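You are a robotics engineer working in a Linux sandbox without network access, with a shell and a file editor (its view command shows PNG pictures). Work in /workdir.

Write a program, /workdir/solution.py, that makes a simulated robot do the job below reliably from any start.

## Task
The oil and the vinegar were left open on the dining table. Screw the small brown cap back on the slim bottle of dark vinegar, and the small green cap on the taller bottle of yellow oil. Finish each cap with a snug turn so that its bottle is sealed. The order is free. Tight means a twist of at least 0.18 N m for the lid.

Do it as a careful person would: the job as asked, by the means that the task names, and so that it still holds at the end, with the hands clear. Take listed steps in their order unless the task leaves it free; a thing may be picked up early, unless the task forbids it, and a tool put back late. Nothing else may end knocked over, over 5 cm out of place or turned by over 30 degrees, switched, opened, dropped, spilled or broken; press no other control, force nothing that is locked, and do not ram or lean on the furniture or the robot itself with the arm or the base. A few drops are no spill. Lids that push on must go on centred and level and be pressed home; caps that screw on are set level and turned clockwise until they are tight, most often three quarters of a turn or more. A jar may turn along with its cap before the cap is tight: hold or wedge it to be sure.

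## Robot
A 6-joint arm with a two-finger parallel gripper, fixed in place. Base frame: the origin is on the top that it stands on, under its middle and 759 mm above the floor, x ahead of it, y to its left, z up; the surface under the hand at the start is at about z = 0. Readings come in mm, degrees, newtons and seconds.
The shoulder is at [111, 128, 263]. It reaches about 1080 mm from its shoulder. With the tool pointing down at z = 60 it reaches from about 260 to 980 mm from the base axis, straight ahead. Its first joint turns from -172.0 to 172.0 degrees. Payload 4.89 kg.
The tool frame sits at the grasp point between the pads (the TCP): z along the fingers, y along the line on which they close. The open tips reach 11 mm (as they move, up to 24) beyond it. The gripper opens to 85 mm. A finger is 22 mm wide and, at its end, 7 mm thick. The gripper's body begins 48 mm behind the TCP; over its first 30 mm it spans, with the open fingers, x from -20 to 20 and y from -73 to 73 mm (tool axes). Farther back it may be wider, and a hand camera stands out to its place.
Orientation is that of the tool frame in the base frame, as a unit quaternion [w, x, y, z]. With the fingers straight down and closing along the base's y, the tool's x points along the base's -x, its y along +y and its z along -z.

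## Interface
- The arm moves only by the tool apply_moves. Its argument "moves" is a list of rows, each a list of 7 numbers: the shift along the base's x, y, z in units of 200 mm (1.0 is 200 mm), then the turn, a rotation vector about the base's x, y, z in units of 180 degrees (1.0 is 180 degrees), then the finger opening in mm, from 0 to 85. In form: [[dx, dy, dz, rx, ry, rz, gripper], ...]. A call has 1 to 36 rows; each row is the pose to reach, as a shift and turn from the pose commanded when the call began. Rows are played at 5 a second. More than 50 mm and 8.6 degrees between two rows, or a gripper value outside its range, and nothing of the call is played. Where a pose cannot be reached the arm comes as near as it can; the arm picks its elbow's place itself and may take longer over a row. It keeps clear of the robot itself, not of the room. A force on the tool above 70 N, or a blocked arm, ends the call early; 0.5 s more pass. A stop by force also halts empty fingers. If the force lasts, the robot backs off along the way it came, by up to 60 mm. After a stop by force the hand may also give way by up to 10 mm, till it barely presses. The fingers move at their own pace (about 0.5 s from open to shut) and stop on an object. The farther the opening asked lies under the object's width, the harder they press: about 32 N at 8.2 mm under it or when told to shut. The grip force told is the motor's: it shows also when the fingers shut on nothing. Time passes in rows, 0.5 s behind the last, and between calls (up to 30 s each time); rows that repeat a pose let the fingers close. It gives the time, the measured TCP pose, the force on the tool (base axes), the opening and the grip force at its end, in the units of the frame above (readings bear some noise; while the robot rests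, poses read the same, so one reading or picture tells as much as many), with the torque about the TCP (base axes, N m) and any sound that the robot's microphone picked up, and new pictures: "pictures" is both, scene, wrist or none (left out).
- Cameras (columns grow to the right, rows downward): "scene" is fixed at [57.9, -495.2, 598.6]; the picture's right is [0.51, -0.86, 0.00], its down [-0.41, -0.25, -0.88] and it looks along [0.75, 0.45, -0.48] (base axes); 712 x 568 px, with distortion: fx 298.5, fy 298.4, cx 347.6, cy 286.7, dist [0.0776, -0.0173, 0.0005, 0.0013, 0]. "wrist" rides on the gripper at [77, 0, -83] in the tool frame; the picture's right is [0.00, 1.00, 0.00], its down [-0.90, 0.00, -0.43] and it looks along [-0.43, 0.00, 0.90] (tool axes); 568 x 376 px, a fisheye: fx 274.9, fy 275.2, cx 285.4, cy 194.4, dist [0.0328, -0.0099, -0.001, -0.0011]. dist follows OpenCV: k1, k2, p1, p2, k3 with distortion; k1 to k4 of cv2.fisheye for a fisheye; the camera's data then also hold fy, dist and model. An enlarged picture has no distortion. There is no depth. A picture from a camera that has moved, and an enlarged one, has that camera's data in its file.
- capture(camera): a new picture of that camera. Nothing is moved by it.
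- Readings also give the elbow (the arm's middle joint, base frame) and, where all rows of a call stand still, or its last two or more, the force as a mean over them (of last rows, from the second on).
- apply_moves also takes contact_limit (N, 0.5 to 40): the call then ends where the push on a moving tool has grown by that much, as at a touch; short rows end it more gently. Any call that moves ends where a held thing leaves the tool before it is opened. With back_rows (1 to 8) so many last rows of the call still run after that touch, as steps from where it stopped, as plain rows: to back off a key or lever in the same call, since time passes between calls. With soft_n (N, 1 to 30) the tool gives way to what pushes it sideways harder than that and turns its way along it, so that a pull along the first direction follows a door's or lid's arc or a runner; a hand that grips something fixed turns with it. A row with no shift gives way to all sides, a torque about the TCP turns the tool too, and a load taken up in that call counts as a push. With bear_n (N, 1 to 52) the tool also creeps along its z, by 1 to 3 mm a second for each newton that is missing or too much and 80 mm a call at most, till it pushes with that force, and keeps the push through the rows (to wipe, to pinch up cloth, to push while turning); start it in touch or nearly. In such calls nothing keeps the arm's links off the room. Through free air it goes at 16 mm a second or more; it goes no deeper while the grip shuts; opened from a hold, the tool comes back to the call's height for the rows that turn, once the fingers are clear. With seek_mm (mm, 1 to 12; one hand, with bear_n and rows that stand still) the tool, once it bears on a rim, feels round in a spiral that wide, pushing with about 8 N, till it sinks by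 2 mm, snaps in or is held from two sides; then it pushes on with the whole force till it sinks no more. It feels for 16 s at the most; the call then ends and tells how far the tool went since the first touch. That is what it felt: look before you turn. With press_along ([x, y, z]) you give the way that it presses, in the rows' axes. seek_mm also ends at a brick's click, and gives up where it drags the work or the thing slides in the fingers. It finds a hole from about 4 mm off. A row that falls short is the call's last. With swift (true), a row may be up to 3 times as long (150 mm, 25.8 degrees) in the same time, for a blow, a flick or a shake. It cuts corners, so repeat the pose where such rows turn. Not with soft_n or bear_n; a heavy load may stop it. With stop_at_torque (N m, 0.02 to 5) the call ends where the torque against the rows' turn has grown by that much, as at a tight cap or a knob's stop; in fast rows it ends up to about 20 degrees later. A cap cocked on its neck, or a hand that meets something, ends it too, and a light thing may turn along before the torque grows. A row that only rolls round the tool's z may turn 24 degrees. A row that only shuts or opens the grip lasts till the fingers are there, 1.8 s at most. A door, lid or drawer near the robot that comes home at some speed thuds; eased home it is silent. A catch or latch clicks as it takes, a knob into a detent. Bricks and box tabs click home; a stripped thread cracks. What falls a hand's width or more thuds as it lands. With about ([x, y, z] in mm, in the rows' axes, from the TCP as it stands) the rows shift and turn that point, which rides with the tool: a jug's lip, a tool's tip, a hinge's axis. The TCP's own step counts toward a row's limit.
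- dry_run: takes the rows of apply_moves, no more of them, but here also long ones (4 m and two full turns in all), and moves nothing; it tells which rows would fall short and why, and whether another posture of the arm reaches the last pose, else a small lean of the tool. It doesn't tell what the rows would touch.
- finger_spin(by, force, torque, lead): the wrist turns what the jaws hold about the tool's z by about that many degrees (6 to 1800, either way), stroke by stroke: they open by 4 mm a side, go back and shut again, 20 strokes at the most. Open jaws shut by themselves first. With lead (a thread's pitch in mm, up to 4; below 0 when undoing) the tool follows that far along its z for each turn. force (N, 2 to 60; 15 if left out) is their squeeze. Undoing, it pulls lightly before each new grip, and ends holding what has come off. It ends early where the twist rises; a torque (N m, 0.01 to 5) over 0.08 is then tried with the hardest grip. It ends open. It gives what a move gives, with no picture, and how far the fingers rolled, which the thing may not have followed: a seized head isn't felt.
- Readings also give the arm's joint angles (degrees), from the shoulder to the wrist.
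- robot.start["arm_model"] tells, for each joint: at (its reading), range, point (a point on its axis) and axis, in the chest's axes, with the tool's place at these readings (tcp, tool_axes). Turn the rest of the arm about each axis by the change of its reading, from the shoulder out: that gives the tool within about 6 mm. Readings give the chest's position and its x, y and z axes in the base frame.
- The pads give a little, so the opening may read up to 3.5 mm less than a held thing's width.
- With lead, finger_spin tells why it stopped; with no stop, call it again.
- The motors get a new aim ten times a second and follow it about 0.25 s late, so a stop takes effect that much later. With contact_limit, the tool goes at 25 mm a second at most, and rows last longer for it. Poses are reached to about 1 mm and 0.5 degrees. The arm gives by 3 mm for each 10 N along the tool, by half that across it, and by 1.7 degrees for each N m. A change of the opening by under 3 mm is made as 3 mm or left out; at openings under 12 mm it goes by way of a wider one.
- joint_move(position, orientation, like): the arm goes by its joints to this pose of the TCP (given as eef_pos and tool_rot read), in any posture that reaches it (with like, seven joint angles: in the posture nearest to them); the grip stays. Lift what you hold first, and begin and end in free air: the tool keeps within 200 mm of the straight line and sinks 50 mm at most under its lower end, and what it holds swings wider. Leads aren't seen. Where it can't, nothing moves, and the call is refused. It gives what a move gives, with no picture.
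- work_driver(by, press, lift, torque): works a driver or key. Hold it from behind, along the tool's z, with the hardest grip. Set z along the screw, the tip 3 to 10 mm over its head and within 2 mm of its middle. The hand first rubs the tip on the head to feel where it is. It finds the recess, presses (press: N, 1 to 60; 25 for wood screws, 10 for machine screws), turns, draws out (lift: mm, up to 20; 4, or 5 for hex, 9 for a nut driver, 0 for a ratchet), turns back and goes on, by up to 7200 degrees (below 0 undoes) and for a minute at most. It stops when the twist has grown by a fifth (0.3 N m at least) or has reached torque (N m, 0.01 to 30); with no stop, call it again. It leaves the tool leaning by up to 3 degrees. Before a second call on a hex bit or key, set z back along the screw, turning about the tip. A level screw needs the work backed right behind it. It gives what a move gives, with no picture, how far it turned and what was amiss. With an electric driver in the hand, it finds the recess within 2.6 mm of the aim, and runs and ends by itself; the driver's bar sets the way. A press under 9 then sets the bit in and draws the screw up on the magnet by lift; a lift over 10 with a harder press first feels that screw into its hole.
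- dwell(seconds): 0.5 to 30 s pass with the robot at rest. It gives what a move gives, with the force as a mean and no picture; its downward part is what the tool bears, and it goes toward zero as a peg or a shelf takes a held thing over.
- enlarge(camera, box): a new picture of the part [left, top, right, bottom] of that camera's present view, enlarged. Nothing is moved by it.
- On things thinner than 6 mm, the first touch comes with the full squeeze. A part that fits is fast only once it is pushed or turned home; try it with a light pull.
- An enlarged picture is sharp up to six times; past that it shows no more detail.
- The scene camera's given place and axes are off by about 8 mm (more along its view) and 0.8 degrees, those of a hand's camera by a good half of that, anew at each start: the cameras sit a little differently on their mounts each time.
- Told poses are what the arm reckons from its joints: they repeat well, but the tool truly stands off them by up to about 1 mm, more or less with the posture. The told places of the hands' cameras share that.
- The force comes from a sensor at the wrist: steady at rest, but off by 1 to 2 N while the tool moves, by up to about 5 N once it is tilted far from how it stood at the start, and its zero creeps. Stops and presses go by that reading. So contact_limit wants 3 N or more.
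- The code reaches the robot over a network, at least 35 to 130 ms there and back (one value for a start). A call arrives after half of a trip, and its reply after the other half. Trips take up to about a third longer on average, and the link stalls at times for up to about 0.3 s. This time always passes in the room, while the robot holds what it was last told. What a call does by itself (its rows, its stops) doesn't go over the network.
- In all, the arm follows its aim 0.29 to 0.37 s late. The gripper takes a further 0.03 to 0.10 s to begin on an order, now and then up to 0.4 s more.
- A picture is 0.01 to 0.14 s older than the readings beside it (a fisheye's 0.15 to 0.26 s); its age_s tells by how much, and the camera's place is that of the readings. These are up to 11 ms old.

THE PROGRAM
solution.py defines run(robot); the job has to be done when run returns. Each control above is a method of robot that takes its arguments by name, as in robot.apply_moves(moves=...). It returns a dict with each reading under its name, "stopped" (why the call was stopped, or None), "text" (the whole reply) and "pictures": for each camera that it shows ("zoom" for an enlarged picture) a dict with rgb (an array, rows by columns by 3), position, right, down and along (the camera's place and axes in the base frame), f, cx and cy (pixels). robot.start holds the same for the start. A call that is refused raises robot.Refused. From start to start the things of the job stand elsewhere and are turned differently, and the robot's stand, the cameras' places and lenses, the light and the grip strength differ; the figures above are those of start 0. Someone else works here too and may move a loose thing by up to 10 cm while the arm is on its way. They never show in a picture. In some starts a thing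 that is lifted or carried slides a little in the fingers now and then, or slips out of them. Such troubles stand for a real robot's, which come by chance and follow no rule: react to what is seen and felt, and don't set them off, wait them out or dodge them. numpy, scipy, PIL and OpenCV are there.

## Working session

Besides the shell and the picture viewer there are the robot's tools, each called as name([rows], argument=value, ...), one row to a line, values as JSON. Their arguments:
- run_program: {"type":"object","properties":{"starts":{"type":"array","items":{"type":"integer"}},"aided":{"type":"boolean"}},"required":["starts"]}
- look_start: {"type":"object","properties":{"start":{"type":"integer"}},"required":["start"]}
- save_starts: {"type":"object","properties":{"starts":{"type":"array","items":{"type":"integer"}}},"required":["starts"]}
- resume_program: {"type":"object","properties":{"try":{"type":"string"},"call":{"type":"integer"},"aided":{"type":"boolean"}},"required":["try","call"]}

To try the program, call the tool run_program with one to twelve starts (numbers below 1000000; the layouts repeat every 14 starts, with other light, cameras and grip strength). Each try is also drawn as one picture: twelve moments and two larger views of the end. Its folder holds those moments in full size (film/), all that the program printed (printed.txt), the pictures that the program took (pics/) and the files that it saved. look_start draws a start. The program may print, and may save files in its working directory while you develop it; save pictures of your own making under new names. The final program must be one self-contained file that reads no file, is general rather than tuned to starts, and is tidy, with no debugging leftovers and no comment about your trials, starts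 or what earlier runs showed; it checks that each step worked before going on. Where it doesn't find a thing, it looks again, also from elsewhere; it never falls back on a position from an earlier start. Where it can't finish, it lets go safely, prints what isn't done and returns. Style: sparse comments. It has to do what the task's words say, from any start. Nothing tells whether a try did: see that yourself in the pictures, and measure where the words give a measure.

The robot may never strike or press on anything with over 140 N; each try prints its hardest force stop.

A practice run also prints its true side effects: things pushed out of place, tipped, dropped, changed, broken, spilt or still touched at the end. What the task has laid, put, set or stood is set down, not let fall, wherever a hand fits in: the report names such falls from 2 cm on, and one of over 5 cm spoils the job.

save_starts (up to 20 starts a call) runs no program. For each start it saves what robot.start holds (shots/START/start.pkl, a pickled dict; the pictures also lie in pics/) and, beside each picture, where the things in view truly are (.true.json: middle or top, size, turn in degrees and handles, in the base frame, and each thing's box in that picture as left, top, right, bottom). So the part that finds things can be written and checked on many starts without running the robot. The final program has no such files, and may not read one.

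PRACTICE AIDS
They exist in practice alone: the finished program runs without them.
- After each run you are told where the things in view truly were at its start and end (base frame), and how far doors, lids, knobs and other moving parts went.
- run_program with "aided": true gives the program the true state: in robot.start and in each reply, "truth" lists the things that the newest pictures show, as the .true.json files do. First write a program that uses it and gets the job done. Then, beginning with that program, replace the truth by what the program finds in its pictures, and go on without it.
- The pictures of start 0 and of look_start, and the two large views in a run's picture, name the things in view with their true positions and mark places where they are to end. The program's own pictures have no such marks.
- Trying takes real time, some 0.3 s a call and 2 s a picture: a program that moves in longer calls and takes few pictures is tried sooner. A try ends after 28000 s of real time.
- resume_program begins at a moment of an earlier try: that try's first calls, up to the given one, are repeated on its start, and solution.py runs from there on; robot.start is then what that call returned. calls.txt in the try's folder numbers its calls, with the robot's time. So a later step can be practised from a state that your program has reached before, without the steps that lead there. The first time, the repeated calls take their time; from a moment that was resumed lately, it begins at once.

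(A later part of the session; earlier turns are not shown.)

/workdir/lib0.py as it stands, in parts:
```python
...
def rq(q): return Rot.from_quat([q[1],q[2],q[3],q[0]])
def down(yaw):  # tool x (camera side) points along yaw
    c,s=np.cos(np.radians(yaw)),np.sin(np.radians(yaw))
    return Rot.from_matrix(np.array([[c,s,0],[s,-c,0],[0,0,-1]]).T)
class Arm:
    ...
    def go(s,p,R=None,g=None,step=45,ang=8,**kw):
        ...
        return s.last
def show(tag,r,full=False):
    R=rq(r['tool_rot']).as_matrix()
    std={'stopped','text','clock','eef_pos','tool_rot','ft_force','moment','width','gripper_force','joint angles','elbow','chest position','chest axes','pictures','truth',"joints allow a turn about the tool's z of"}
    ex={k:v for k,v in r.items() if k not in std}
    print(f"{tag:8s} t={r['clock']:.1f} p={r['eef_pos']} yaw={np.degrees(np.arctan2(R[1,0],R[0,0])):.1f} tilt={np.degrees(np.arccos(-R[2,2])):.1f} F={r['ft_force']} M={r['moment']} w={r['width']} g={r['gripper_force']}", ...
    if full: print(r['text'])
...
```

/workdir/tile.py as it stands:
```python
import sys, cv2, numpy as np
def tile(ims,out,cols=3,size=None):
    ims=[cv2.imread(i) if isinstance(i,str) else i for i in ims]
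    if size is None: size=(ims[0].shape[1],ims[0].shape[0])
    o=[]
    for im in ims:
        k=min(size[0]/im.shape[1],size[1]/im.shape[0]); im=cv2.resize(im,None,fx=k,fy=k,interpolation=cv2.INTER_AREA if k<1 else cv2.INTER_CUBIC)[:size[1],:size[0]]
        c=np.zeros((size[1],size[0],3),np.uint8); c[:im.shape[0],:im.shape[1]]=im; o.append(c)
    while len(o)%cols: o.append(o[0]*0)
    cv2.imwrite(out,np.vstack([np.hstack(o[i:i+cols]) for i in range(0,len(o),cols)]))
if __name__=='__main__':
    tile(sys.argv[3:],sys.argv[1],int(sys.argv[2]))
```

View /workdir/v/a.png

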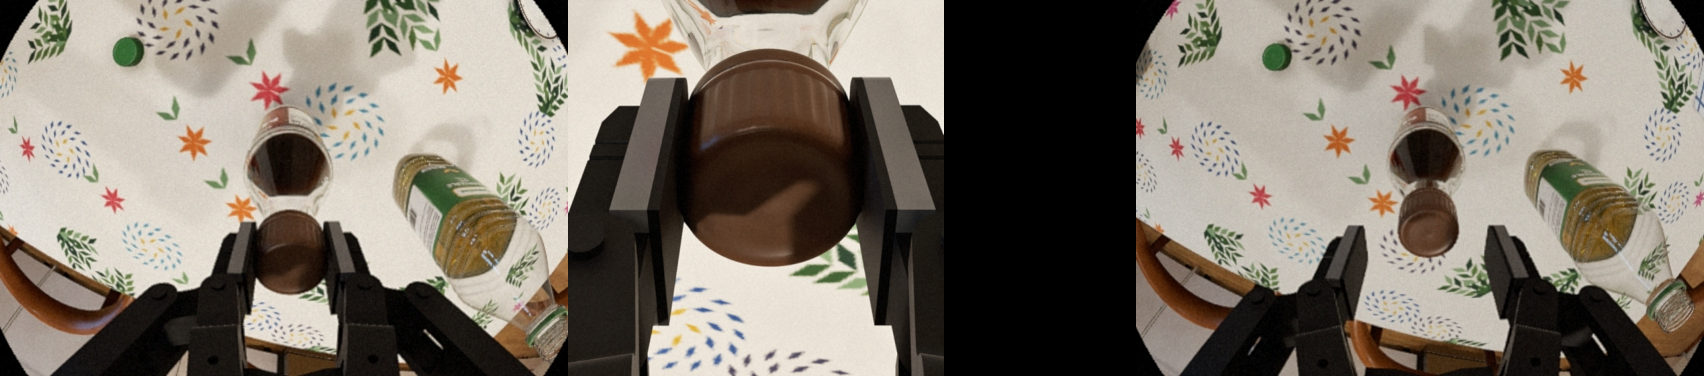

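```bash
cd /workdir; cat > solution.py <<'E'
import sys; sys.path.insert(0,'/workdir')
from lib0 import *
def run(robot):
    a=Arm(robot)
    def mv(tag,rows,**kw):
        a.last=robot.apply_moves(moves=rows,**kw); show(tag,a.last); return a.last
    Z=[0,0,0,0,0,0,0]
    mv('bear',[Z]*5,bear_n=30)
    mv('still',[Z]*3)
    show('dwell',robot.dwell(seconds=1))
    for k in range(6):
        mv('shift',[[-0.2/200,0.25/200,0,0,0,0,0]]*3,bear_n=30)
    for k in range(3):
        mv('shift nb',[[0.2/200,-0.25/200,0,0,0,0,0]]*3)
    mv('bear',[Z]*5,bear_n=40)
    mv('bear',[Z]*5,bear_n=50)
    mv('bear',[Z]*5,bear_n=30)
    mv('shift',[[1/200,-1/200,0,0,0,0,0]]*3,bear_n=30)
    try: mv('soft',[Z]*8,bear_n=30,soft_n=1)
    except robot.Refused as e: print(e)
    try: mv('soft',[Z]*8,bear_n=30,soft_n=1)
    except robot.Refused as e: print(e)
E
sed -i 's/^def show(tag,r,full=False):/def show(tag,r,full=False):\n    if "mean force" in r: r=dict(r); r["ft_force"]=("mean",r.pop("mean force"))/' lib0.py
```

```text
(no output)
```

resume_program(try="003_start0", call=13)

```text
start 0: the program ran to its end; ended at 47 s after 18 calls; force stops 0; side effects: vinegar bottle/cap is still touched; picture: runs/005_start0/film.png
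truly, at the start (base frame, mm): condiment bottle middle [520.0, -518.0, 117.0], turned -106.0 degrees; vegetable oil bottle middle [662.0, -642.0, 137.0], turned 160.0 degrees
truly, at the end (base frame, mm): condiment bottle middle [520.0, -518.0, 117.0], turned -106.0 degrees; vegetable oil bottle middle [662.0, -642.0, 137.0], turned 160.0 degrees; lid middle [520.0, -518.0, 230.0], turned 135.0 degrees; lid middle [389.0, -346.0, 9.0], turned 135.0 degrees; friday evening lid middle [753.0, -263.0, 19.0], turned to -0.0 degrees (shut 0.0, open 85.0); thursday evening lid middle [775.0, -285.0, 19.0], turned to -0.0 degrees (shut 0.0, open 85.0); saturday evening lid middle [730.0, -240.0, 19.0], turned to -0.0 degrees (shut 0.0, open 85.0); wednesday evening lid middle [798.0, -308.0, 19.0], turned to -0.0 degrees (shut 0.0, open 85.0); sunday evening lid middle [707.0, -217.0, 19.0], turned to -0.0 degrees (shut 0.0, open 85.0); tuesday evening lid middle [821.0, -331.0, 19.0], turned to -0.0 degrees (shut 0.0, open 85.0); monday evening lid middle [843.0, -353.0, 19.0], turned to -0.0 degrees (shut 0.0, open 85.0); weekly pill box middle [792.0, -269.0, 9.0], turned 135.0 degrees
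truly, parts that move: friday evening lid turns from 0 (shut) to 85 (open) degrees: -0 at the start, -0 to -0 on the way, -0 at the end; thursday evening lid turns from 0 (shut) to 85 (open) degrees: -0 at the start, -0 to -0 on the way, -0 at the end; saturday evening lid turns from 0 (shut) to 85 (open) degrees: -0 at the start, -0 to -0 on the way, -0 at the end; wednesday evening lid turns from 0 (shut) to 85 (open) degrees: -0 at the start, -0 to -0 on the way, -0 at the end; sunday evening lid turns from 0 (shut) to 85 (open) degrees: -0 at the start, -0 to -0 on the way, -0 at the end; tuesday evening lid turns from 0 (shut) to 85 (open) degrees: -0 at the start, -0 to -0 on the way, -0 at the end; monday evening lid turns from 0 (shut) to 85 (open) degrees: -0 at the start, -0 to -0 on the way, -0 at the end
bear     t=21.1 p=[520.7, -518.9, 248.0] yaw=135.0 tilt=0.3 F=('mean', [-1.5, 2.73, 26.48]) M=[0.32, 0.19, 0.01] w=31.1 g=31.5  
still    t=22.4 p=[520.7, -518.9, 248.0] yaw=135.1 tilt=0.3 F=('mean', [-1.62, 2.92, 30.98]) M=[0.25, 0.14, 0.01] w=31.1 g=31.9  
dwell    t=23.9 p=[520.8, -519.0, 248.0] yaw=135.1 tilt=0.3 F=('mean', [-1.4, 2.7, 30.78]) M=[0.29, 0.24, 0.02] w=31.1 g=32.4  
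shift    t=25.2 p=[520.8, -519.0, 248.0] yaw=135.1 tilt=0.3 F=('mean', [-1.71, 2.66, 30.07]) M=[0.25, 0.14, 0.04] w=31.1 g=31.2  
shift    t=26.5 p=[520.4, -518.6, 247.9] yaw=135.0 tilt=0.6 F=('mean', [-1.65, 1.78, 29.05]) M=[0.27, 0.01, 0.01] w=31.1 g=31.9  
shift    t=27.9 p=[520.6, -518.8, 247.9] yaw=135.1 tilt=0.5 F=('mean', [-1.57, 2.05, 30.02]) M=[0.21, 0.04, 0.02] w=31.1 g=32.1  
shift    t=29.2 p=[520.3, -518.5, 247.8] yaw=135.1 tilt=0.6 F=('mean', [-1.89, 2.13, 29.52]) M=[0.18, -0.06, 0.02] w=31.1 g=31.8  
shift    t=30.5 p=[520.1, -518.2, 247.8] yaw=135.1 tilt=0.6 F=('mean', [-1.84, 2.1, 29.7]) M=[0.2, -0.03, 0.04] w=31.1 g=31.5  
shift    t=31.8 p=[519.7, -518.0, 247.4] yaw=135.1 tilt=0.7 F=('mean', [-1.85, 2.17, 29.88]) M=[0.19, -0.04, 0.04] w=31.1 g=31.6  
shift nb t=33.1 p=[519.7, -518.0, 247.4] yaw=135.1 tilt=0.7 F=('mean', [-1.79, 2.08, 29.3]) M=[0.16, -0.06, 0.03] w=31.1 g=31.6  
shift nb t=34.4 p=[520.0, -518.4, 247.4] yaw=135.1 tilt=0.5 F=('mean', [-1.86, 2.37, 29.64]) M=[0.24, -0.02, 0.04] w=31.1 g=30.9  
shift nb t=35.7 p=[520.0, -518.3, 247.4] yaw=135.1 tilt=0.5 F=('mean', [-1.9, 2.48, 29.73]) M=[0.27, 0.02, 0.03] w=31.1 g=31.4  
bear     t=37.4 p=[520.4, -518.6, 247.2] yaw=135.0 tilt=0.5 F=('mean', [-2.6, 3.41, 38.25]) M=[0.33, 0.05, 0.0] w=31.1 g=31.8  
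bear     t=39.1 p=[521.3, -519.9, 245.9] yaw=135.0 tilt=1.0 F=('mean', [-3.03, 3.95, 46.79]) M=[0.2, -0.06, -0.01] w=31.1 g=32.3  
bear     t=40.8 p=[520.9, -519.2, 246.0] yaw=135.0 tilt=1.0 F=('mean', [-2.34, 1.91, 32.82]) M=[0.02, -0.13, -0.04] w=31.1 g=31.8  
shift    t=42.1 p=[521.6, -520.0, 245.9] yaw=135.0 tilt=0.6 F=('mean', [-1.61, 2.51, 30.12]) M=[0.09, -0.01, -0.01] w=31.1 g=31.9  
soft     t=44.5 p=[519.6, -518.1, 245.5] yaw=134.8 tilt=1.2 F=('mean', [-1.32, 1.14, 29.74]) M=[0.09, 0.1, -0.01] w=31.1 g=32.1  
soft     t=46.8 p=[519.6, -518.1, 245.5] yaw=134.8 tilt=1.1 F=('mean', [0.01, 0.16, 30.03]) M=[0.13, 0.06, -0.02] w=31.1 g=31.7
```

```bash
cd /workdir; cat $(ls -d runs/* | tail -1)/printed.txt | head -9 | cut -c1-220
```

```text
bear     t=21.1 p=[520.7, -518.9, 248.0] yaw=135.0 tilt=0.3 F=('mean', [-1.5, 2.73, 26.48]) M=[0.32, 0.19, 0.01] w=31.1 g=31.5  
still    t=22.4 p=[520.7, -518.9, 248.0] yaw=135.1 tilt=0.3 F=('mean', [-1.62, 2.92, 30.98]) M=[0.25, 0.14, 0.01] w=31.1 g=31.9  
dwell    t=23.9 p=[520.8, -519.0, 248.0] yaw=135.1 tilt=0.3 F=('mean', [-1.4, 2.7, 30.78]) M=[0.29, 0.24, 0.02] w=31.1 g=32.4  
shift    t=25.2 p=[520.8, -519.0, 248.0] yaw=135.1 tilt=0.3 F=('mean', [-1.71, 2.66, 30.07]) M=[0.25, 0.14, 0.04] w=31.1 g=31.2  
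shift    t=26.5 p=[520.4, -518.6, 247.9] yaw=135.0 tilt=0.6 F=('mean', [-1.65, 1.78, 29.05]) M=[0.27, 0.01, 0.01] w=31.1 g=31.9  
shift    t=27.9 p=[520.6, -518.8, 247.9] yaw=135.1 tilt=0.5 F=('mean', [-1.57, 2.05, 30.02]) M=[0.21, 0.04, 0.02] w=31.1 g=32.1  
shift    t=29.2 p=[520.3, -518.5, 247.8] yaw=135.1 tilt=0.6 F=('mean', [-1.89, 2.13, 29.52]) M=[0.18, -0.06, 0.02] w=31.1 g=31.8  
shift    t=30.5 p=[520.1, -518.2, 247.8] yaw=135.1 tilt=0.6 F=('mean', [-1.84, 2.1, 29.7]) M=[0.2, -0.03, 0.04] w=31.1 g=31.5  
shift    t=31.8 p=[519.7, -518.0, 247.4] yaw=135.1 tilt=0.7 F=('mean', [-1.85, 2.17, 29.88]) M=[0.19, -0.04, 0.04] w=31.1 g=31.6  
```

```bash
cd /workdir; cat >> lib0.py <<'E'
def tr1(r):
    return ' | '.join(f"{t['name'][:4]} {t['centre']} y{t['yaw']} t{t['tilt']}" for t in r.get('truth',[]) if (t['name']=='lid' and t['centre'][2]>50) or 'bottle' in t['name'] and np.hypot(t['centre'][0]-r['eef_pos'][0],t['centre'][1]-r['eef_pos'][1])<60)
def show(tag,r,full=False):
    R=rq(r['tool_rot']).as_matrix()
    f=r.get('mean force',r['ft_force'])
    s=lambda v:','.join(f'{x:g}' for x in v)
    print(f"{tag:6s} t={r['clock']:.1f} p={s(r['eef_pos'])} yaw={np.degrees(np.arctan2(R[1,0],R[0,0])):.1f} tl={np.degrees(np.arccos(min(1,-R[2,2]))):.1f} F={s(f)} M={s(r['moment'])} w={r['width']}", tr1(r), (r['stopped'] or '')[:70])
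    if full: print(r['text'])
E
cat > solution.py <<'E'
import sys; sys.path.insert(0,'/workdir')
from lib0 import *
def run(robot):
    a=Arm(robot)
    def mv(tag,rows,**kw):
        a.last=robot.apply_moves(moves=rows,**kw); show(tag,a.last); return a.last
    Z=[0,0,0,0,0,0,0]
    a.go([467,-636,400],down(135),g=45)
    a.go([467,-636,60],down(135))
    a.go([467,-636,26],down(135))
    a.go(a.p,g=0)
    a.go([467,-636,300],down(135))
    a.go([520,-518,275],down(-80),pictures='wrist'); print(a.last['joint angles'])
    show('touch',a.go([520,-518,235],down(-80),step=4,contact_limit=4))
    mv('bear',[Z]*5,bear_n=10,soft_n=1)
    mv('bear',[Z]*5,bear_n=25,soft_n=1)
    for k in range(30):
        r=mv('turn',[[0,0,0,0,0,-(4 if k>4 else 16)*i/180,0] for i in (1,2,3,3,3)],bear_n=25,soft_n=1,stop_at_torque=0.25)
        if r['moment'][2]>0.25 or r['joint angles'][-1]>168: break
    mv('open',[[0,0,0,0,0,0,55]]*2)
    mv('up',[[0,0,0.2,0,0,0,55]]*2)
E
cat > last.sh <<'E'
#!/bin/bash
cat $(ls -d /workdir/runs/* | tail -1)/printed.txt | cut -c1-${1:-230}
E
chmod +x last.sh
```

```text
(no output)
```

run_program(starts=[0], aided=true)

```text
start 0: the program ran to its end; ended at 39 s after 19 calls; force stops 0; side effects: none; picture: runs/006_start0/film.png
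truly, at the start (base frame, mm): condiment bottle middle [520.0, -518.0, 117.0], turned -106.0 degrees; vegetable oil bottle middle [662.0, -642.0, 137.0], turned 160.0 degrees
truly, at the end (base frame, mm): condiment bottle middle [520.0, -517.0, 117.0], turned -111.0 degrees; vegetable oil bottle middle [662.0, -642.0, 137.0], turned 160.0 degrees; lid middle [520.0, -517.0, 228.0], turned 5.0 degrees; lid middle [389.0, -346.0, 9.0], turned 135.0 degrees; friday evening lid middle [753.0, -263.0, 19.0], turned to -0.0 degrees (shut 0.0, open 85.0); thursday evening lid middle [775.0, -285.0, 19.0], turned to -0.0 degrees (shut 0.0, open 85.0); saturday evening lid middle [730.0, -240.0, 19.0], turned to -0.0 degrees (shut 0.0, open 85.0); wednesday evening lid middle [798.0, -308.0, 19.0], turned to -0.0 degrees (shut 0.0, open 85.0); sunday evening lid middle [707.0, -217.0, 19.0], turned to -0.0 degrees (shut 0.0, open 85.0); tuesday evening lid middle [821.0, -331.0, 19.0], turned to -0.0 degrees (shut 0.0, open 85.0); monday evening lid middle [843.0, -353.0, 19.0], turned to -0.0 degrees (shut 0.0, open 85.0)
truly, parts that move: thursday evening lid turns from 0 (shut) to 85 (open) degrees: -0 at the start, -0 to -0 on the way, -0 at the end; friday evening lid turns from 0 (shut) to 85 (open) degrees: -0 at the start, -0 to -0 on the way, -0 at the end; wednesday evening lid turns from 0 (shut) to 85 (open) degrees: -0 at the start, -0 to -0 on the way, -0 at the end; saturday evening lid turns from 0 (shut) to 85 (open) degrees: -0 at the start, -0 to -0 on the way, -0 at the end; tuesday evening lid turns from 0 (shut) to 85 (open) degrees: -0 at the start, -0 to -0 on the way, -0 at the end; sunday evening lid turns from 0 (shut) to 85 (open) degrees: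 -0 at the start, -0 to -0 on the way, -0 at the end; monday evening lid turns from 0 (shut) to 85 (open) degrees: -0 at the start, -0 to -0 on the way, -0 at the end
[-59.6, 28.9, 0.0, 78.6, 107.7, 89.8, -159.8]
touch  t=18.2 p=519.9,-517.9,258.4 yaw=-79.9 tl=0.3 F=0,-0.2,1 M=0.03,-0.01,0.02 w=31.1 cond [520.0, -518.0, 117.0] y-106.0 t0 | lid [520.0, -517.0, 242.0] y-80.0 t0 stopped in row 7: the force on the tool changed by as much as was aske
bear   t=19.9 p=520.1,-518.8,247.3 yaw=-79.9 tl=0.3 F=0,0.46,5.3 M=0.21,0.06,-0.01 w=31.1 cond [520.0, -518.0, 117.0] y-106.0 t0 | lid [520.0, -518.0, 231.0] y-80.0 t0 
bear   t=21.6 p=520.4,-517.9,247.4 yaw=-80.0 tl=0.2 F=-0.22,1.83,22.67 M=0.22,0.01,-0.02 w=31.1 cond [520.0, -517.0, 117.0] y-106.0 t0 | lid [520.0, -517.0, 231.0] y-80.0 t0 
turn   t=23.4 p=520.1,-517.8,246.9 yaw=-128.2 tl=0.5 F=0.59,-1.08,23.7 M=0.16,0.12,0.03 w=31.1 cond [520.0, -517.0, 117.0] y-106.0 t0 | lid [520.0, -517.0, 230.0] y-128.0 t0 
turn   t=25.1 p=520.2,-517.4,246.2 yaw=-175.9 tl=0.5 F=0.17,-0.27,23.71 M=0.06,0.02,0.02 w=31.1 cond [520.0, -517.0, 117.0] y-106.0 t0 | lid [520.0, -517.0, 229.0] y-176.0 t0 
turn   t=26.8 p=520.3,-517.2,245.7 yaw=136.0 tl=0.5 F=0.26,0.74,24.87 M=0.05,0.12,0.03 w=31.1 cond [520.0, -517.0, 117.0] y-106.0 t0 | lid [520.0, -517.0, 229.0] y136.0 t0 
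turn   t=28.5 p=520.4,-517.3,245.2 yaw=87.9 tl=0.2 F=0.63,-0.58,25.04 M=0.07,0.2,0.05 w=31.1 cond [520.0, -517.0, 117.0] y-106.0 t0 | lid [520.0, -517.0, 228.0] y88.0 t0 
turn   t=30.2 p=520.6,-517.3,244.5 yaw=39.5 tl=0.3 F=0.94,-1.29,24.45 M=0.16,0.2,0.05 w=31.1 cond [520.0, -517.0, 117.0] y-106.0 t0 | lid [520.0, -517.0, 228.0] y39.0 t0 
turn   t=31.9 p=520.5,-517.5,244.4 yaw=27.9 tl=0.4 F=0.52,-1,24.66 M=0.11,0.21,0.2 w=31.1 cond [520.0, -517.0, 117.0] y-106.0 t0 | lid [520.0, -517.0, 228.0] y27.0 t0 
turn   t=34.0 p=520.5,-517.6,244.3 yaw=16.1 tl=0.7 F=0.39,-1.07,25.6 M=0.15,0.14,0.18 w=31.1 cond [520.0, -517.0, 117.0] y-107.0 t0 | lid [520.0, -517.0, 228.0] y16.0 t0 
turn   t=36.1 p=520.5,-517.5,244.1 yaw=4.6 tl=1.0 F=-0.02,-0.19,24.52 M=0.09,0.15,0.28 w=31.1 cond [520.0, -517.0, 117.0] y-111.0 t0 | lid [520.0, -517.0, 227.0] y5.0 t0 
open   t=37.9 p=520.5,-517.7,244 yaw=4.6 tl=1.1 F=-0.2,-0.29,0.53 M=0.06,-0.02,0.01 w=55.2 cond [520.0, -517.0, 117.0] y-111.0 t0 | lid [520.0, -517.0, 228.0] y5.0 t0 
up     t=39.0 p=519.3,-516,271.4 yaw=4.1 tl=1.0 F=-0.1,-1.2,-1 M=0.19,-0.01,0.02 w=55.2 cond [520.0, -517.0, 117.0] y-111.0 t0 | lid [520.0, -517.0, 228.0] y5.0 t0
```

```bash
cd /workdir; ./last.sh | head -12
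```

```text
[-59.6, 28.9, 0.0, 78.6, 107.7, 89.8, -159.8]
touch  t=18.2 p=519.9,-517.9,258.4 yaw=-79.9 tl=0.3 F=0,-0.2,1 M=0.03,-0.01,0.02 w=31.1 cond [520.0, -518.0, 117.0] y-106.0 t0 | lid [520.0, -517.0, 242.0] y-80.0 t0 stopped in row 7: the force on the tool changed by as much as wa
bear   t=19.9 p=520.1,-518.8,247.3 yaw=-79.9 tl=0.3 F=0,0.46,5.3 M=0.21,0.06,-0.01 w=31.1 cond [520.0, -518.0, 117.0] y-106.0 t0 | lid [520.0, -518.0, 231.0] y-80.0 t0 
bear   t=21.6 p=520.4,-517.9,247.4 yaw=-80.0 tl=0.2 F=-0.22,1.83,22.67 M=0.22,0.01,-0.02 w=31.1 cond [520.0, -517.0, 117.0] y-106.0 t0 | lid [520.0, -517.0, 231.0] y-80.0 t0 
turn   t=23.4 p=520.1,-517.8,246.9 yaw=-128.2 tl=0.5 F=0.59,-1.08,23.7 M=0.16,0.12,0.03 w=31.1 cond [520.0, -517.0, 117.0] y-106.0 t0 | lid [520.0, -517.0, 230.0] y-128.0 t0 
turn   t=25.1 p=520.2,-517.4,246.2 yaw=-175.9 tl=0.5 F=0.17,-0.27,23.71 M=0.06,0.02,0.02 w=31.1 cond [520.0, -517.0, 117.0] y-106.0 t0 | lid [520.0, -517.0, 229.0] y-176.0 t0 
turn   t=26.8 p=520.3,-517.2,245.7 yaw=136.0 tl=0.5 F=0.26,0.74,24.87 M=0.05,0.12,0.03 w=31.1 cond [520.0, -517.0, 117.0] y-106.0 t0 | lid [520.0, -517.0, 229.0] y136.0 t0 
turn   t=28.5 p=520.4,-517.3,245.2 yaw=87.9 tl=0.2 F=0.63,-0.58,25.04 M=0.07,0.2,0.05 w=31.1 cond [520.0, -517.0, 117.0] y-106.0 t0 | lid [520.0, -517.0, 228.0] y88.0 t0 
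turn   t=30.2 p=520.6,-517.3,244.5 yaw=39.5 tl=0.3 F=0.94,-1.29,24.45 M=0.16,0.2,0.05 w=31.1 cond [520.0, -517.0, 117.0] y-106.0 t0 | lid [520.0, -517.0, 228.0] y39.0 t0 
turn   t=31.9 p=520.5,-517.5,244.4 yaw=27.9 tl=0.4 F=0.52,-1,24.66 M=0.11,0.21,0.2 w=31.1 cond [520.0, -517.0, 117.0] y-106.0 t0 | lid [520.0, -517.0, 228.0] y27.0 t0 
turn   t=34.0 p=520.5,-517.6,244.3 yaw=16.1 tl=0.7 F=0.39,-1.07,25.6 M=0.15,0.14,0.18 w=31.1 cond [520.0, -517.0, 117.0] y-107.0 t0 | lid [520.0, -517.0, 228.0] y16.0 t0 
turn   t=36.1 p=520.5,-517.5,244.1 yaw=4.6 tl=1.0 F=-0.02,-0.19,24.52 M=0.09,0.15,0.28 w=31.1 cond [520.0, -517.0, 117.0] y-111.0 t0 | lid [520.0, -517.0, 227.0] y5.0 t0 
```

```bash
cd /workdir; cat runs/006_start0/calls.txt | tr '\n' ';'; cat > solution.py <<'E'
import sys; sys.path.insert(0,'/workdir')
from lib0 import *
def run(robot):
    a=Arm(robot)
    def mv(tag,rows,**kw):
        a.last=robot.apply_moves(moves=rows,**kw); show(tag,a.last); return a.last
    robot.capture(camera='wrist')
    for k in range(18):
        r=mv('turn',[[0,0,0,0,0,-3/180,0]]*3,bear_n=30,soft_n=1)
    for k in range(8):
        r=mv('undo',[[0,0,0,0,0,5/180,0]]*3,bear_n=30,soft_n=1)
E
```

```text
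1 3.7 s apply_moves;2 6.2 s apply_moves;3 7.3 s apply_moves;4 9.3 s apply_moves;5 11.6 s apply_moves;6 16.3 s apply_moves;7 18.2 s apply_moves;8 19.9 s apply_moves;9 21.6 s apply_moves;10 23.4 s apply_moves;11 25.1 s apply_moves;12 26.8 s apply_moves;13 28.5 s apply_moves;14 30.2 s apply_moves;15 31.9 s apply_moves;16 34.0 s apply_moves;17 36.1 s apply_moves;18 37.9 s apply_moves;19 39.0 s apply_moves;
```

resume_program(try="006_start0", call=14, aided=true)

```text
start 0: the program ran to its end; ended at 64 s after 27 calls; force stops 0; side effects: vinegar bottle/cap is still touched; picture: runs/007_start0/film.png
truly, at the start (base frame, mm): condiment bottle middle [520.0, -518.0, 117.0], turned -106.0 degrees; vegetable oil bottle middle [662.0, -642.0, 137.0], turned 160.0 degrees
truly, at the end (base frame, mm): condiment bottle middle [521.0, -519.0, 117.0], turned -122.0 degrees; vegetable oil bottle middle [662.0, -642.0, 137.0], turned 160.0 degrees; lid middle [521.0, -519.0, 228.0], turned 27.0 degrees; lid middle [389.0, -346.0, 9.0], turned 135.0 degrees; thursday evening lid middle [775.0, -285.0, 19.0], turned to -0.0 degrees (shut 0.0, open 85.0); friday evening lid middle [753.0, -263.0, 19.0], turned to -0.0 degrees (shut 0.0, open 85.0); wednesday evening lid middle [798.0, -308.0, 19.0], turned to -0.0 degrees (shut 0.0, open 85.0); saturday evening lid middle [730.0, -240.0, 19.0], turned to -0.0 degrees (shut 0.0, open 85.0); tuesday evening lid middle [821.0, -331.0, 19.0], turned to -0.0 degrees (shut 0.0, open 85.0); sunday evening lid middle [707.0, -217.0, 19.0], turned to -0.0 degrees (shut 0.0, open 85.0); monday evening lid middle [843.0, -353.0, 19.0], turned to -0.0 degrees (shut 0.0, open 85.0); weekly pill box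 middle [792.0, -269.0, 9.0], turned 135.0 degrees
truly, parts that move: thursday evening lid turns from 0 (shut) to 85 (open) degrees: -0 at the start, -0 to -0 on the way, -0 at the end; friday evening lid turns from 0 (shut) to 85 (open) degrees: -0 at the start, -0 to -0 on the way, -0 at the end; wednesday evening lid turns from 0 (shut) to 85 (open) degrees: -0 at the start, -0 to -0 on the way, -0 at the end; saturday evening lid turns from 0 (shut) to 85 (open) degrees: -0 at the start, -0 to -0 on the way, -0 at the end; tuesday evening lid turns from 0 (shut) to 85 (open) degrees: -0 at the start, -0 to -0 on the way, -0 at the end; sunday evening lid turns from 0 (shut) to 85 (open) degrees: -0 at the start, -0 to -0 on the way, -0 at the end; monday evening lid turns from 0 (shut) to 85 (open) degrees: -0 at the start, -0 to -0 on the way, -0 at the end
.23 w=31.1 cond [520.0, -518.0, 117.0] y-113.0 t0 | lid [520.0, -518.0, 228.0] y6.0 t0 
turn   t=47.3 p=520.1,-517.9,243.9 yaw=2.1 tl=0.6 F=-0.41,-0.01,30.08 M=0.23,0.26,0.31 w=31.1 cond [520.0, -518.0, 117.0] y-113.0 t0 | lid [520.0, -518.0, 227.0] y4.0 t0 
turn   t=48.6 p=519.9,-518.3,243.7 yaw=-1.6 tl=0.8 F=0.67,-2.3,28.6 M=0.21,0.11,0.16 w=31.1 cond [520.0, -518.0, 117.0] y-116.0 t0 | lid [520.0, -518.0, 227.0] y0.0 t0 
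turn   t=49.9 p=519.9,-518.2,243.6 yaw=-3.9 tl=0.7 F=-0.98,-0.05,30.65 M=0.27,0.16,0.39 w=31.1 cond [520.0, -518.0, 117.0] y-118.0 t0 | lid [520.0, -518.0, 227.0] y-2.0 t0 
turn   t=51.2 p=520.2,-518.1,243.5 yaw=-6.8 tl=0.6 F=-0.67,0.36,29.28 M=0.19,0.11,0.34 w=31.1 cond [520.0, -518.0, 117.0] y-121.0 t0 | lid [520.0, -518.0, 227.0] y-4.0 t0 
turn   t=52.5 p=520.2,-518.5,243.3 yaw=-10.2 tl=0.8 F=0.26,-1.63,28.74 M=0.29,0.11,0.22 w=31.1 cond [520.0, -518.0, 117.0] y-124.0 t0 | lid [520.0, -518.0, 227.0] y-8.0 t0 
turn   t=53.8 p=520.4,-518.2,243.2 yaw=-13.1 tl=0.9 F=0.21,-2.13,29.52 M=0.32,0.05,0.23 w=31.1 cond [520.0, -518.0, 117.0] y-127.0 t0 | lid [520.0, -518.0, 227.0] y-11.0 t0 
undo   t=55.1 p=520.4,-518.2,243.2 yaw=-9.6 tl=0.8 F=-0.28,0.48,30.01 M=0.29,0.08,-0.23 w=31.1 cond [520.0, -518.0, 117.0] y-127.0 t0 | lid [520.0, -518.0, 228.0] y-7.0 t0 
undo   t=56.5 p=520.4,-518.2,243.3 yaw=-4.8 tl=1.0 F=0.78,-0.75,29.72 M=0.09,0.01,-0.27 w=31.1 cond [520.0, -518.0, 117.0] y-126.0 t0 | lid [520.0, -518.0, 228.0] y-3.0 t0 
undo   t=57.9 p=520.4,-518.3,243.3 yaw=0.1 tl=1.0 F=-0.19,0.9,30.06 M=0.12,-0.22,-0.22 w=31.1 cond [520.0, -518.0, 117.0] y-126.0 t0 | lid [520.0, -518.0, 228.0] y2.0 t0 
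undo   t=59.2 p=520.3,-518.5,243.3 yaw=5.0 tl=0.9 F=1.04,-1.92,30.26 M=0.14,-0.13,-0.23 w=31.1 cond [520.0, -518.0, 117.0] y-123.0 t0 | lid [520.0, -518.0, 228.0] y7.0 t0 
undo   t=60.5 p=520.7,-518.7,243.2 yaw=10.3 tl=0.9 F=0.34,-1.37,29.77 M=0.01,-0.11,-0.2 w=31.1 cond [521.0, -518.0, 117.0] y-123.0 t0 | lid [521.0, -518.0, 228.0] y12.0 t0 
undo   t=61.8 p=520.7,-518.6,243.2 yaw=15.3 tl=0.9 F=0.76,-1.89,30.04 M=0.2,-0.12,-0.15 w=31.1 cond [521.0, -518.0, 117.0] y-123.0 t0 | lid [521.0, -518.0, 228.0] y17.0 t0 
undo   t=63.1 p=521,-518.7,243.3 yaw=20.5 tl=0.7 F=-1.3,-0.17,30.51 M=0.18,-0.08,-0.06 w=31.1 cond [521.0, -519.0, 117.0] y-123.0 t0 | lid [521.0, -519.0, 228.0] y22.0 t0 
undo   t=64.4 p=520.8,-518.6,243.3 yaw=25.5 tl=0.7 F=1.4,-1.85,29.55 M=0.23,-0.08,-0.05 w=31.1 cond [521.0, -519.0, 117.0] y-122.0 t0 | lid [521.0, -519.0, 228.0] y27.0 t0
```

```bash
cd /workdir; ./last.sh | head -15 | awk '{print $1,$3,$4,$6,$7,$13,$20}'
```

```text
turn p=520.6,-517.4,244.7 yaw=36.5 F=-0.71,-0.05,29.68 M=0.24,0.06,0.08 y-106.0 y36.0
turn p=520.6,-517.4,244.6 yaw=33.8 F=-0.15,0.05,29.84 M=0.22,0.19,0.1 y-106.0 y33.0
turn p=520.6,-517.4,244.5 yaw=30.9 F=0.38,-1.06,29.08 M=0.09,0.23,0.12 y-106.0 y30.0
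turn p=520.6,-517.4,244.5 yaw=27.9 F=0.12,-1.34,30.2 M=0.2,0.09,0.1 y-106.0 y28.0
turn p=520.6,-517.4,244.4 yaw=25.0 F=0.29,-1.67,30 M=0.37,0.09,0.1 y-106.0 y25.0
turn p=520.5,-517.4,244.3 yaw=22.3 F=-0.11,-1.63,29.16 M=0.14,0.26,0.17 y-107.0 y23.0
turn p=520.5,-517.4,244.3 yaw=19.5 F=-0.06,-0.49,30.03 M=0.26,0.13,0.19 y-107.0 y20.0
turn p=520.5,-517.4,244.3 yaw=16.6 F=-0.33,-1.2,30.29 M=0.19,0.14,0.26 y-107.0 y18.0
turn p=520.5,-517.4,244.2 yaw=13.6 F=-0.51,0.27,30.15 M=0.27,0.14,0.35 y-107.0 y15.0
turn p=520.2,-517.5,244.2 yaw=10.4 F=-1.53,-1.86,29.41 M=0.18,0.13,0.23 y-109.0 y12.0
turn p=519.8,-517.8,244 yaw=7.5 F=1.43,-1.72,28.91 M=0.09,0.14,0.14 y-111.0 y9.0
turn p=520,-517.9,244 yaw=4.5 F=0.51,-1.74,28.6 M=0.22,0.06,0.23 y-113.0 y6.0
turn p=520.1,-517.9,243.9 yaw=2.1 F=-0.41,-0.01,30.08 M=0.23,0.26,0.31 y-113.0 y4.0
turn p=519.9,-518.3,243.7 yaw=-1.6 F=0.67,-2.3,28.6 M=0.21,0.11,0.16 y-116.0 y0.0
turn p=519.9,-518.2,243.6 yaw=-3.9 F=-0.98,-0.05,30.65 M=0.27,0.16,0.39 y-118.0 y-2.0
```

```bash
cd /workdir; mkdir -p src
cat > src/a_head.py <<'E'
"""Screws the brown cap on the vinegar bottle and the green cap on the oil bottle.

Lengths are in mm and angles in degrees, in the base frame unless said otherwise.
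"""
from dataclasses import dataclass

import cv2
import numpy as np
from scipy import ndimage
from scipy.optimize import least_squares
from scipy.spatial.transform import Rotation

UP = np.array([0.0, 0.0, 1.0])


class Failed(Exception):
    """A step did not work."""


def unit(v):
    return v / np.linalg.norm(v, axis=-1, keepdims=True)


def wrap(angle):
    return (angle + 180.0) % 360.0 - 180.0


def heading(angle):
    return np.array([np.cos(np.radians(angle)), np.sin(np.radians(angle)), 0.0])


def bearing(v):
    return np.degrees(np.arctan2(v[1], v[0]))


def at(xy, z):
    return np.array([xy[0], xy[1], z], float)


def turn(vector):
    return Rotation.from_rotvec(vector, degrees=True).as_matrix()


def turn_vector(matrix):
    return Rotation.from_matrix(matrix).as_rotvec(degrees=True)


def tool_axes(yaw, lean=0.0):
    """Fingers down with the camera towards yaw; a positive lean lowers the camera's side."""
    out = heading(yaw)
    side = np.cross(out, UP)
    return np.column_stack([out, side, -UP]) @ turn([0.0, -lean, 0.0])

E
cat > src/c_arm.py <<'E'

class Arm:
    """Moves the tool and knows where the links of the arm are."""

    UPPER, FORE, WRIST, HAND = 425.0, 392.0, 100.0, 242.0
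    ELBOW_OFFSET, WRIST_OFFSET = 7.0, 134.0
    ROLL_LIMIT = 168.0
    # Spheres (x, y, z, radius) in the tool frame: body, wrist flange and camera.
    BODY = np.array([[0, 0, -z, 44] for z in range(100, 261, 20)]
                    + [[0, y, -z, 25] for y in (-25, 0, 25) for z in (60, 80)]
                    + [[45, 0, -105, 22], [65, 0, -100, 24], [82, 0, -95, 27]], float)

    def __init__(self, robot):
        self.robot = robot
        self.state = robot.start
        self.opening = 85.0
        self.hub = np.add(robot.start["chest position"], robot.start["arm_model"]["point"][0])

    @property
    def place(self):
        return np.array(self.state["eef_pos"], float)

    @property
    def axes(self):
        return Rotation.from_quat(np.roll(self.state["tool_rot"], -1)).as_matrix()

    @property
    def force(self):
        return np.array(self.state.get("mean force", self.state["ft_force"]), float)

    def around(self, azimuth, radius, z):
        return at(self.hub + radius * heading(azimuth), z)

    def polar(self, place):
        offset = np.asarray(place)[:2] - self.hub[:2]
        return bearing(offset), np.linalg.norm(offset)

    def facing(self, place):
        """The first joint's angle with the wrist above this place."""
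        azimuth, radius = self.polar(place)
        return azimuth - np.degrees(np.arcsin(min(1.0, self.WRIST_OFFSET / radius)))

    def yaw_for(self, place, roll):
        return self.facing(place) + 180.0 - roll

    def posture(self, place, axes):
        """Spare reach, roll of the last joint, and the elbow and three wrist points."""
        wrist3 = place - self.HAND * axes[:, 2]
        out = heading(self.facing(wrist3))
        side = np.cross(UP, out)
        along = unit(np.cross(axes[:, 2], side))
        wrist2 = wrist3 - self.WRIST * along
        wrist1 = wrist2 - (self.WRIST_OFFSET - self.ELBOW_OFFSET) * side
        root = self.hub + self.ELBOW_OFFSET * side
        span = np.linalg.norm(wrist1 - root)
        ahead = (wrist1 - root) / span
        foot = (span ** 2 + self.UPPER ** 2 - self.FORE ** 2) / (2 * span)
        rise = np.sqrt(max(self.UPPER ** 2 - foot ** 2, 0.0))
        elbow = root + foot * ahead + rise * np.cross(ahead, side)
        roll = np.degrees(np.arctan2(along @ axes[:, 1], -along @ axes[:, 0]))
        spare = min(self.UPPER + self.FORE - span, span - 200.0)
        return spare, roll, (elbow, wrist1, wrist2, wrist3)

    def spheres(self, place, axes, opening):
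        elbow, wrist1, wrist2, wrist3 = self.posture(place, axes)[2]
        side, along = unit(wrist2 - wrist1), unit(wrist3 - wrist2)
        links = np.vstack([np.linspace(elbow, wrist1, 14),
                           np.linspace(wrist1 - 20 * side, wrist2, 7),
                           np.linspace(wrist2 - 20 * along, wrist3, 6)])
        half = opening / 2
        fingers = [[0, s * y, z, r] for s in (-1, 1) for y, z, r in (
            (half + 3, 12, 12), (half + 6, -5, 13), (half + 12, -25, 16),
            (half / 2 + 30, -48, 19), (52, -68, 21))]
        hand = np.vstack([self.BODY, fingers])
        return (np.vstack([links, place + hand[:, :3] @ axes.T]),
                np.concatenate([np.full(len(links), 45.0), hand[:, 3]]))

    def play(self, shifts, turns, **options):
        rows = [[*map(float, np.divide(s, 200.0)), *map(float, np.divide(t, 180.0)), float(self.opening)]
                for s, t in zip(shifts, turns)]
        self.state = self.robot.apply_moves(moves=rows, **options)
        return self.state

    def stand(self, rows=2, **options):
        return self.play(np.zeros((rows, 3)), np.zeros((rows, 3)), **options)

    def grip(self, opening):
        self.opening = opening
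        return self.stand(3)["width"]

    def path(self, place, axes, swing):
        """Poses by the share of the way done; the last joint stays inside its range."""
        place0, axes0 = self.place, self.axes
        (azimuth0, radius0), (azimuth1, radius1) = self.polar(place0), self.polar(place)
        rolled = self.posture(place, axes)[1] - self.state["joint angles"][-1]
        guess = self.facing(place) - self.facing(place0) - rolled
        yawed = guess + wrap(bearing(axes[:, 1]) - bearing(axes0[:, 1]) - guess)
        rest = turn_vector(turn(-yawed * UP) @ axes @ axes0.T)

        def pose(t):
            point = place0 + t * (place - place0)
            if swing:
                point = self.around(azimuth0 + t * (azimuth1 - azimuth0),
                                    radius0 + t * (radius1 - radius0), point[2])
            return point, turn(t * yawed * UP) @ turn(t * rest) @ axes0

        length = np.linalg.norm(place - place0)
        if swing:
            length += np.radians(abs(azimuth1 - azimuth0)) * max(radius0, radius1) / 2
        return pose, length, abs(yawed) + np.linalg.norm(rest)

    def move(self, place, axes=None, step=35.0, swing=False, **options):
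        """Goes to a pose and tells whether it got there without being stopped."""
        axes = self.axes if axes is None else axes
        pose, length, angle = self.path(np.asarray(place, float), axes, swing)
        count = int(max(length / step, angle / 7.5)) + 1
        poses = [pose(t) for t in np.arange(1, count + 1) / count]
        origin, frame = self.place, self.axes
        for first in range(0, count, 20):
            part = poses[first:first + 20]
            if first + 20 >= count:
                part = part + part[-1:]
            self.play([p - origin for p, _ in part], [turn_vector(a @ frame.T) for _, a in part], **options)
            if self.state["stopped"]:
                return False
            origin, frame = part[-1]
        return True

    def settle(self, place, axes, within=0.6):
        for _ in range(3):
            if (np.linalg.norm(self.place - place) < within
                    and np.linalg.norm(turn_vector(axes @ self.axes.T)) < 0.4):
                break
            self.move(place, axes)

E
cat > dev_common.py <<'E'
import sys, pickle, glob
def load(*names):
    ns={}
    src=''.join(open(f).read() for f in sorted(glob.glob('/workdir/src/*.py')) if not names or any(n in f for n in names))
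    import types
    m=types.ModuleType('sol'); sys.modules['sol']=m
    exec(compile(src,'sol','exec'),m.__dict__)
    return {k:v for k,v in m.__dict__.items() if not k.startswith('__')}
E
cat > t_kin.py <<'E'
from dev_common import *
globals().update(load())
class Rb: pass
for i in (0,5,11):
    r=Rb(); r.start=pickle.load(open(f'shots/{i}/start.pkl','rb'))
    a=Arm(r); s,roll,pts=a.posture(a.place,a.axes)
    print(a.facing(a.place),s,roll,r.start['joint angles'],pts[0].round(1),r.start['elbow'])
print(tool_axes(180),tool_axes(0,10).round(2))
print(a.posture(np.array([520,-518,248.]),tool_axes(135))[:2])
import cv2,json
print(cv2.imread('runs/002_start0/pics/008_zoom.png').shape, open('runs/002_start0/pics/008_zoom.json').read(),open('runs/002_start0/pics/007_wrist.json').read())
print(cv2.imread('runs/002_start0/pics/011_zoom.png').shape, open('runs/002_start0/pics/011_zoom.json').read(),open('runs/002_start0/pics/010_wrist.json').read())
E
python3 t_kin.py
```

```text
-21.44438815197465 207.54247540346444 -21.465367541696583 [-21.5, -0.9, 0.0, 83.5, 82.7, 90.0, -21.5] [ 56.3   8.6 688.1] [56.1, 9.1, 688.1]
-117.50374465048176 45.65886006764356 -117.50374465048176 [-117.5, 43.5, 0.0, 38.6, 82.1, 90.0, -117.5] [ -68.7 -262.7  571.6] [-69.1, -263.1, 571.9]
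115.8099906822133 200.49757075952675 115.74613760444772 [115.8, 12.2, 0.0, 82.1, 94.2, 89.9, 115.7] [ 14.9  77.8 678.4] [15.0, 77.9, 678.1]
[[-1.0000000e+00  1.2246468e-16  0.0000000e+00]
 [ 1.2246468e-16  1.0000000e+00  0.0000000e+00]
 [ 0.0000000e+00  0.0000000e+00 -1.0000000e+00]] [[ 0.98  0.   -0.17]
 [ 0.   -1.    0.  ]
 [-0.17  0.   -0.98]]
(np.float64(194.58241305447586), np.float64(-14.56135640895026))
(568, 568, 3) {"position": [465.6, -464.2, 353.6], "right": [0.7072, 0.707, -0.0002], "down": [0.6405, -0.6405, 0.4238], "along": [0.2995, -0.2998, -0.9058], "f": 1145.4, "cx": 285.6, "cy": 191.7, "age_s": 0.214} {"position": [465.6, -464.2, 353.6], "right": [0.7072, 0.707, -0.0002], "down": [0.6405, -0.6406, 0.4237], "along": [0.2994, -0.2998, -0.9058], "f": 274.9, "cx": 285.4, "cy": 194.4, "fy": 275.2, "dist": [0.0328, -0.0099, -0.001, -0.0011], "model": "fisheye", "age_s": 0.211}
(568, 568, 3) {"position": [566.1, -546.0, 402.5], "right": [0.7072, 0.707, -0.0035], "down": [0.6395, -0.6375, 0.4297], "along": [0.3016, -0.3062, -0.9029], "f": 842.3, "cx": 285.2, "cy": 386.0, "age_s": 0.213} {"position": [566.2, -546.0, 402.4], "right": [0.7072, 0.707, -0.0037], "down": [0.6396, -0.6376, 0.4294], "along": [0.3013, -0.306, -0.903], "f": 274.9, "cx": 285.4, "cy": 194.4, "fy": 275.2, "dist": [0.0328, -0.0099, -0.001, -0.0011], "model": "fisheye", "age_s": 0.21}
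```

save_starts(starts=[14,15,16,17,18,19,20,21,22,23,24,25,26,27,35,49,63,38,52,40])

```text
shots/14: start.pkl, pics/000_scene.true.json, pics/000_wrist.true.json
shots/15: start.pkl, pics/000_scene.true.json, pics/000_wrist.true.json
shots/16: start.pkl, pics/000_scene.true.json, pics/000_wrist.true.json
shots/17: start.pkl, pics/000_scene.true.json, pics/000_wrist.true.json
shots/18: start.pkl, pics/000_scene.true.json, pics/000_wrist.true.json
shots/19: start.pkl, pics/000_scene.true.json, pics/000_wrist.true.json
shots/20: start.pkl, pics/000_scene.true.json, pics/000_wrist.true.json
shots/21: start.pkl, pics/000_scene.true.json, pics/000_wrist.true.json
shots/22: start.pkl, pics/000_scene.true.json, pics/000_wrist.true.json
shots/23: start.pkl, pics/000_scene.true.json, pics/000_wrist.true.json
shots/24: start.pkl, pics/000_scene.true.json, pics/000_wrist.true.json
shots/25: start.pkl, pics/000_scene.true.json, pics/000_wrist.true.json
shots/26: start.pkl, pics/000_scene.true.json, pics/000_wrist.true.json
shots/27: start.pkl, pics/000_scene.true.json, pics/000_wrist.true.json
shots/35: start.pkl, pics/000_scene.true.json, pics/000_wrist.true.json
shots/49: start.pkl, pics/000_scene.true.json, pics/000_wrist.true.json
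shots/63: start.pkl, pics/000_scene.true.json, pics/000_wrist.true.json
shots/38: start.pkl, pics/000_scene.true.json, pics/000_wrist.true.json
shots/52: start.pkl, pics/000_scene.true.json, pics/000_wrist.true.json
shots/40: start.pkl, pics/000_scene.true.json, pics/000_wrist.true.json
```

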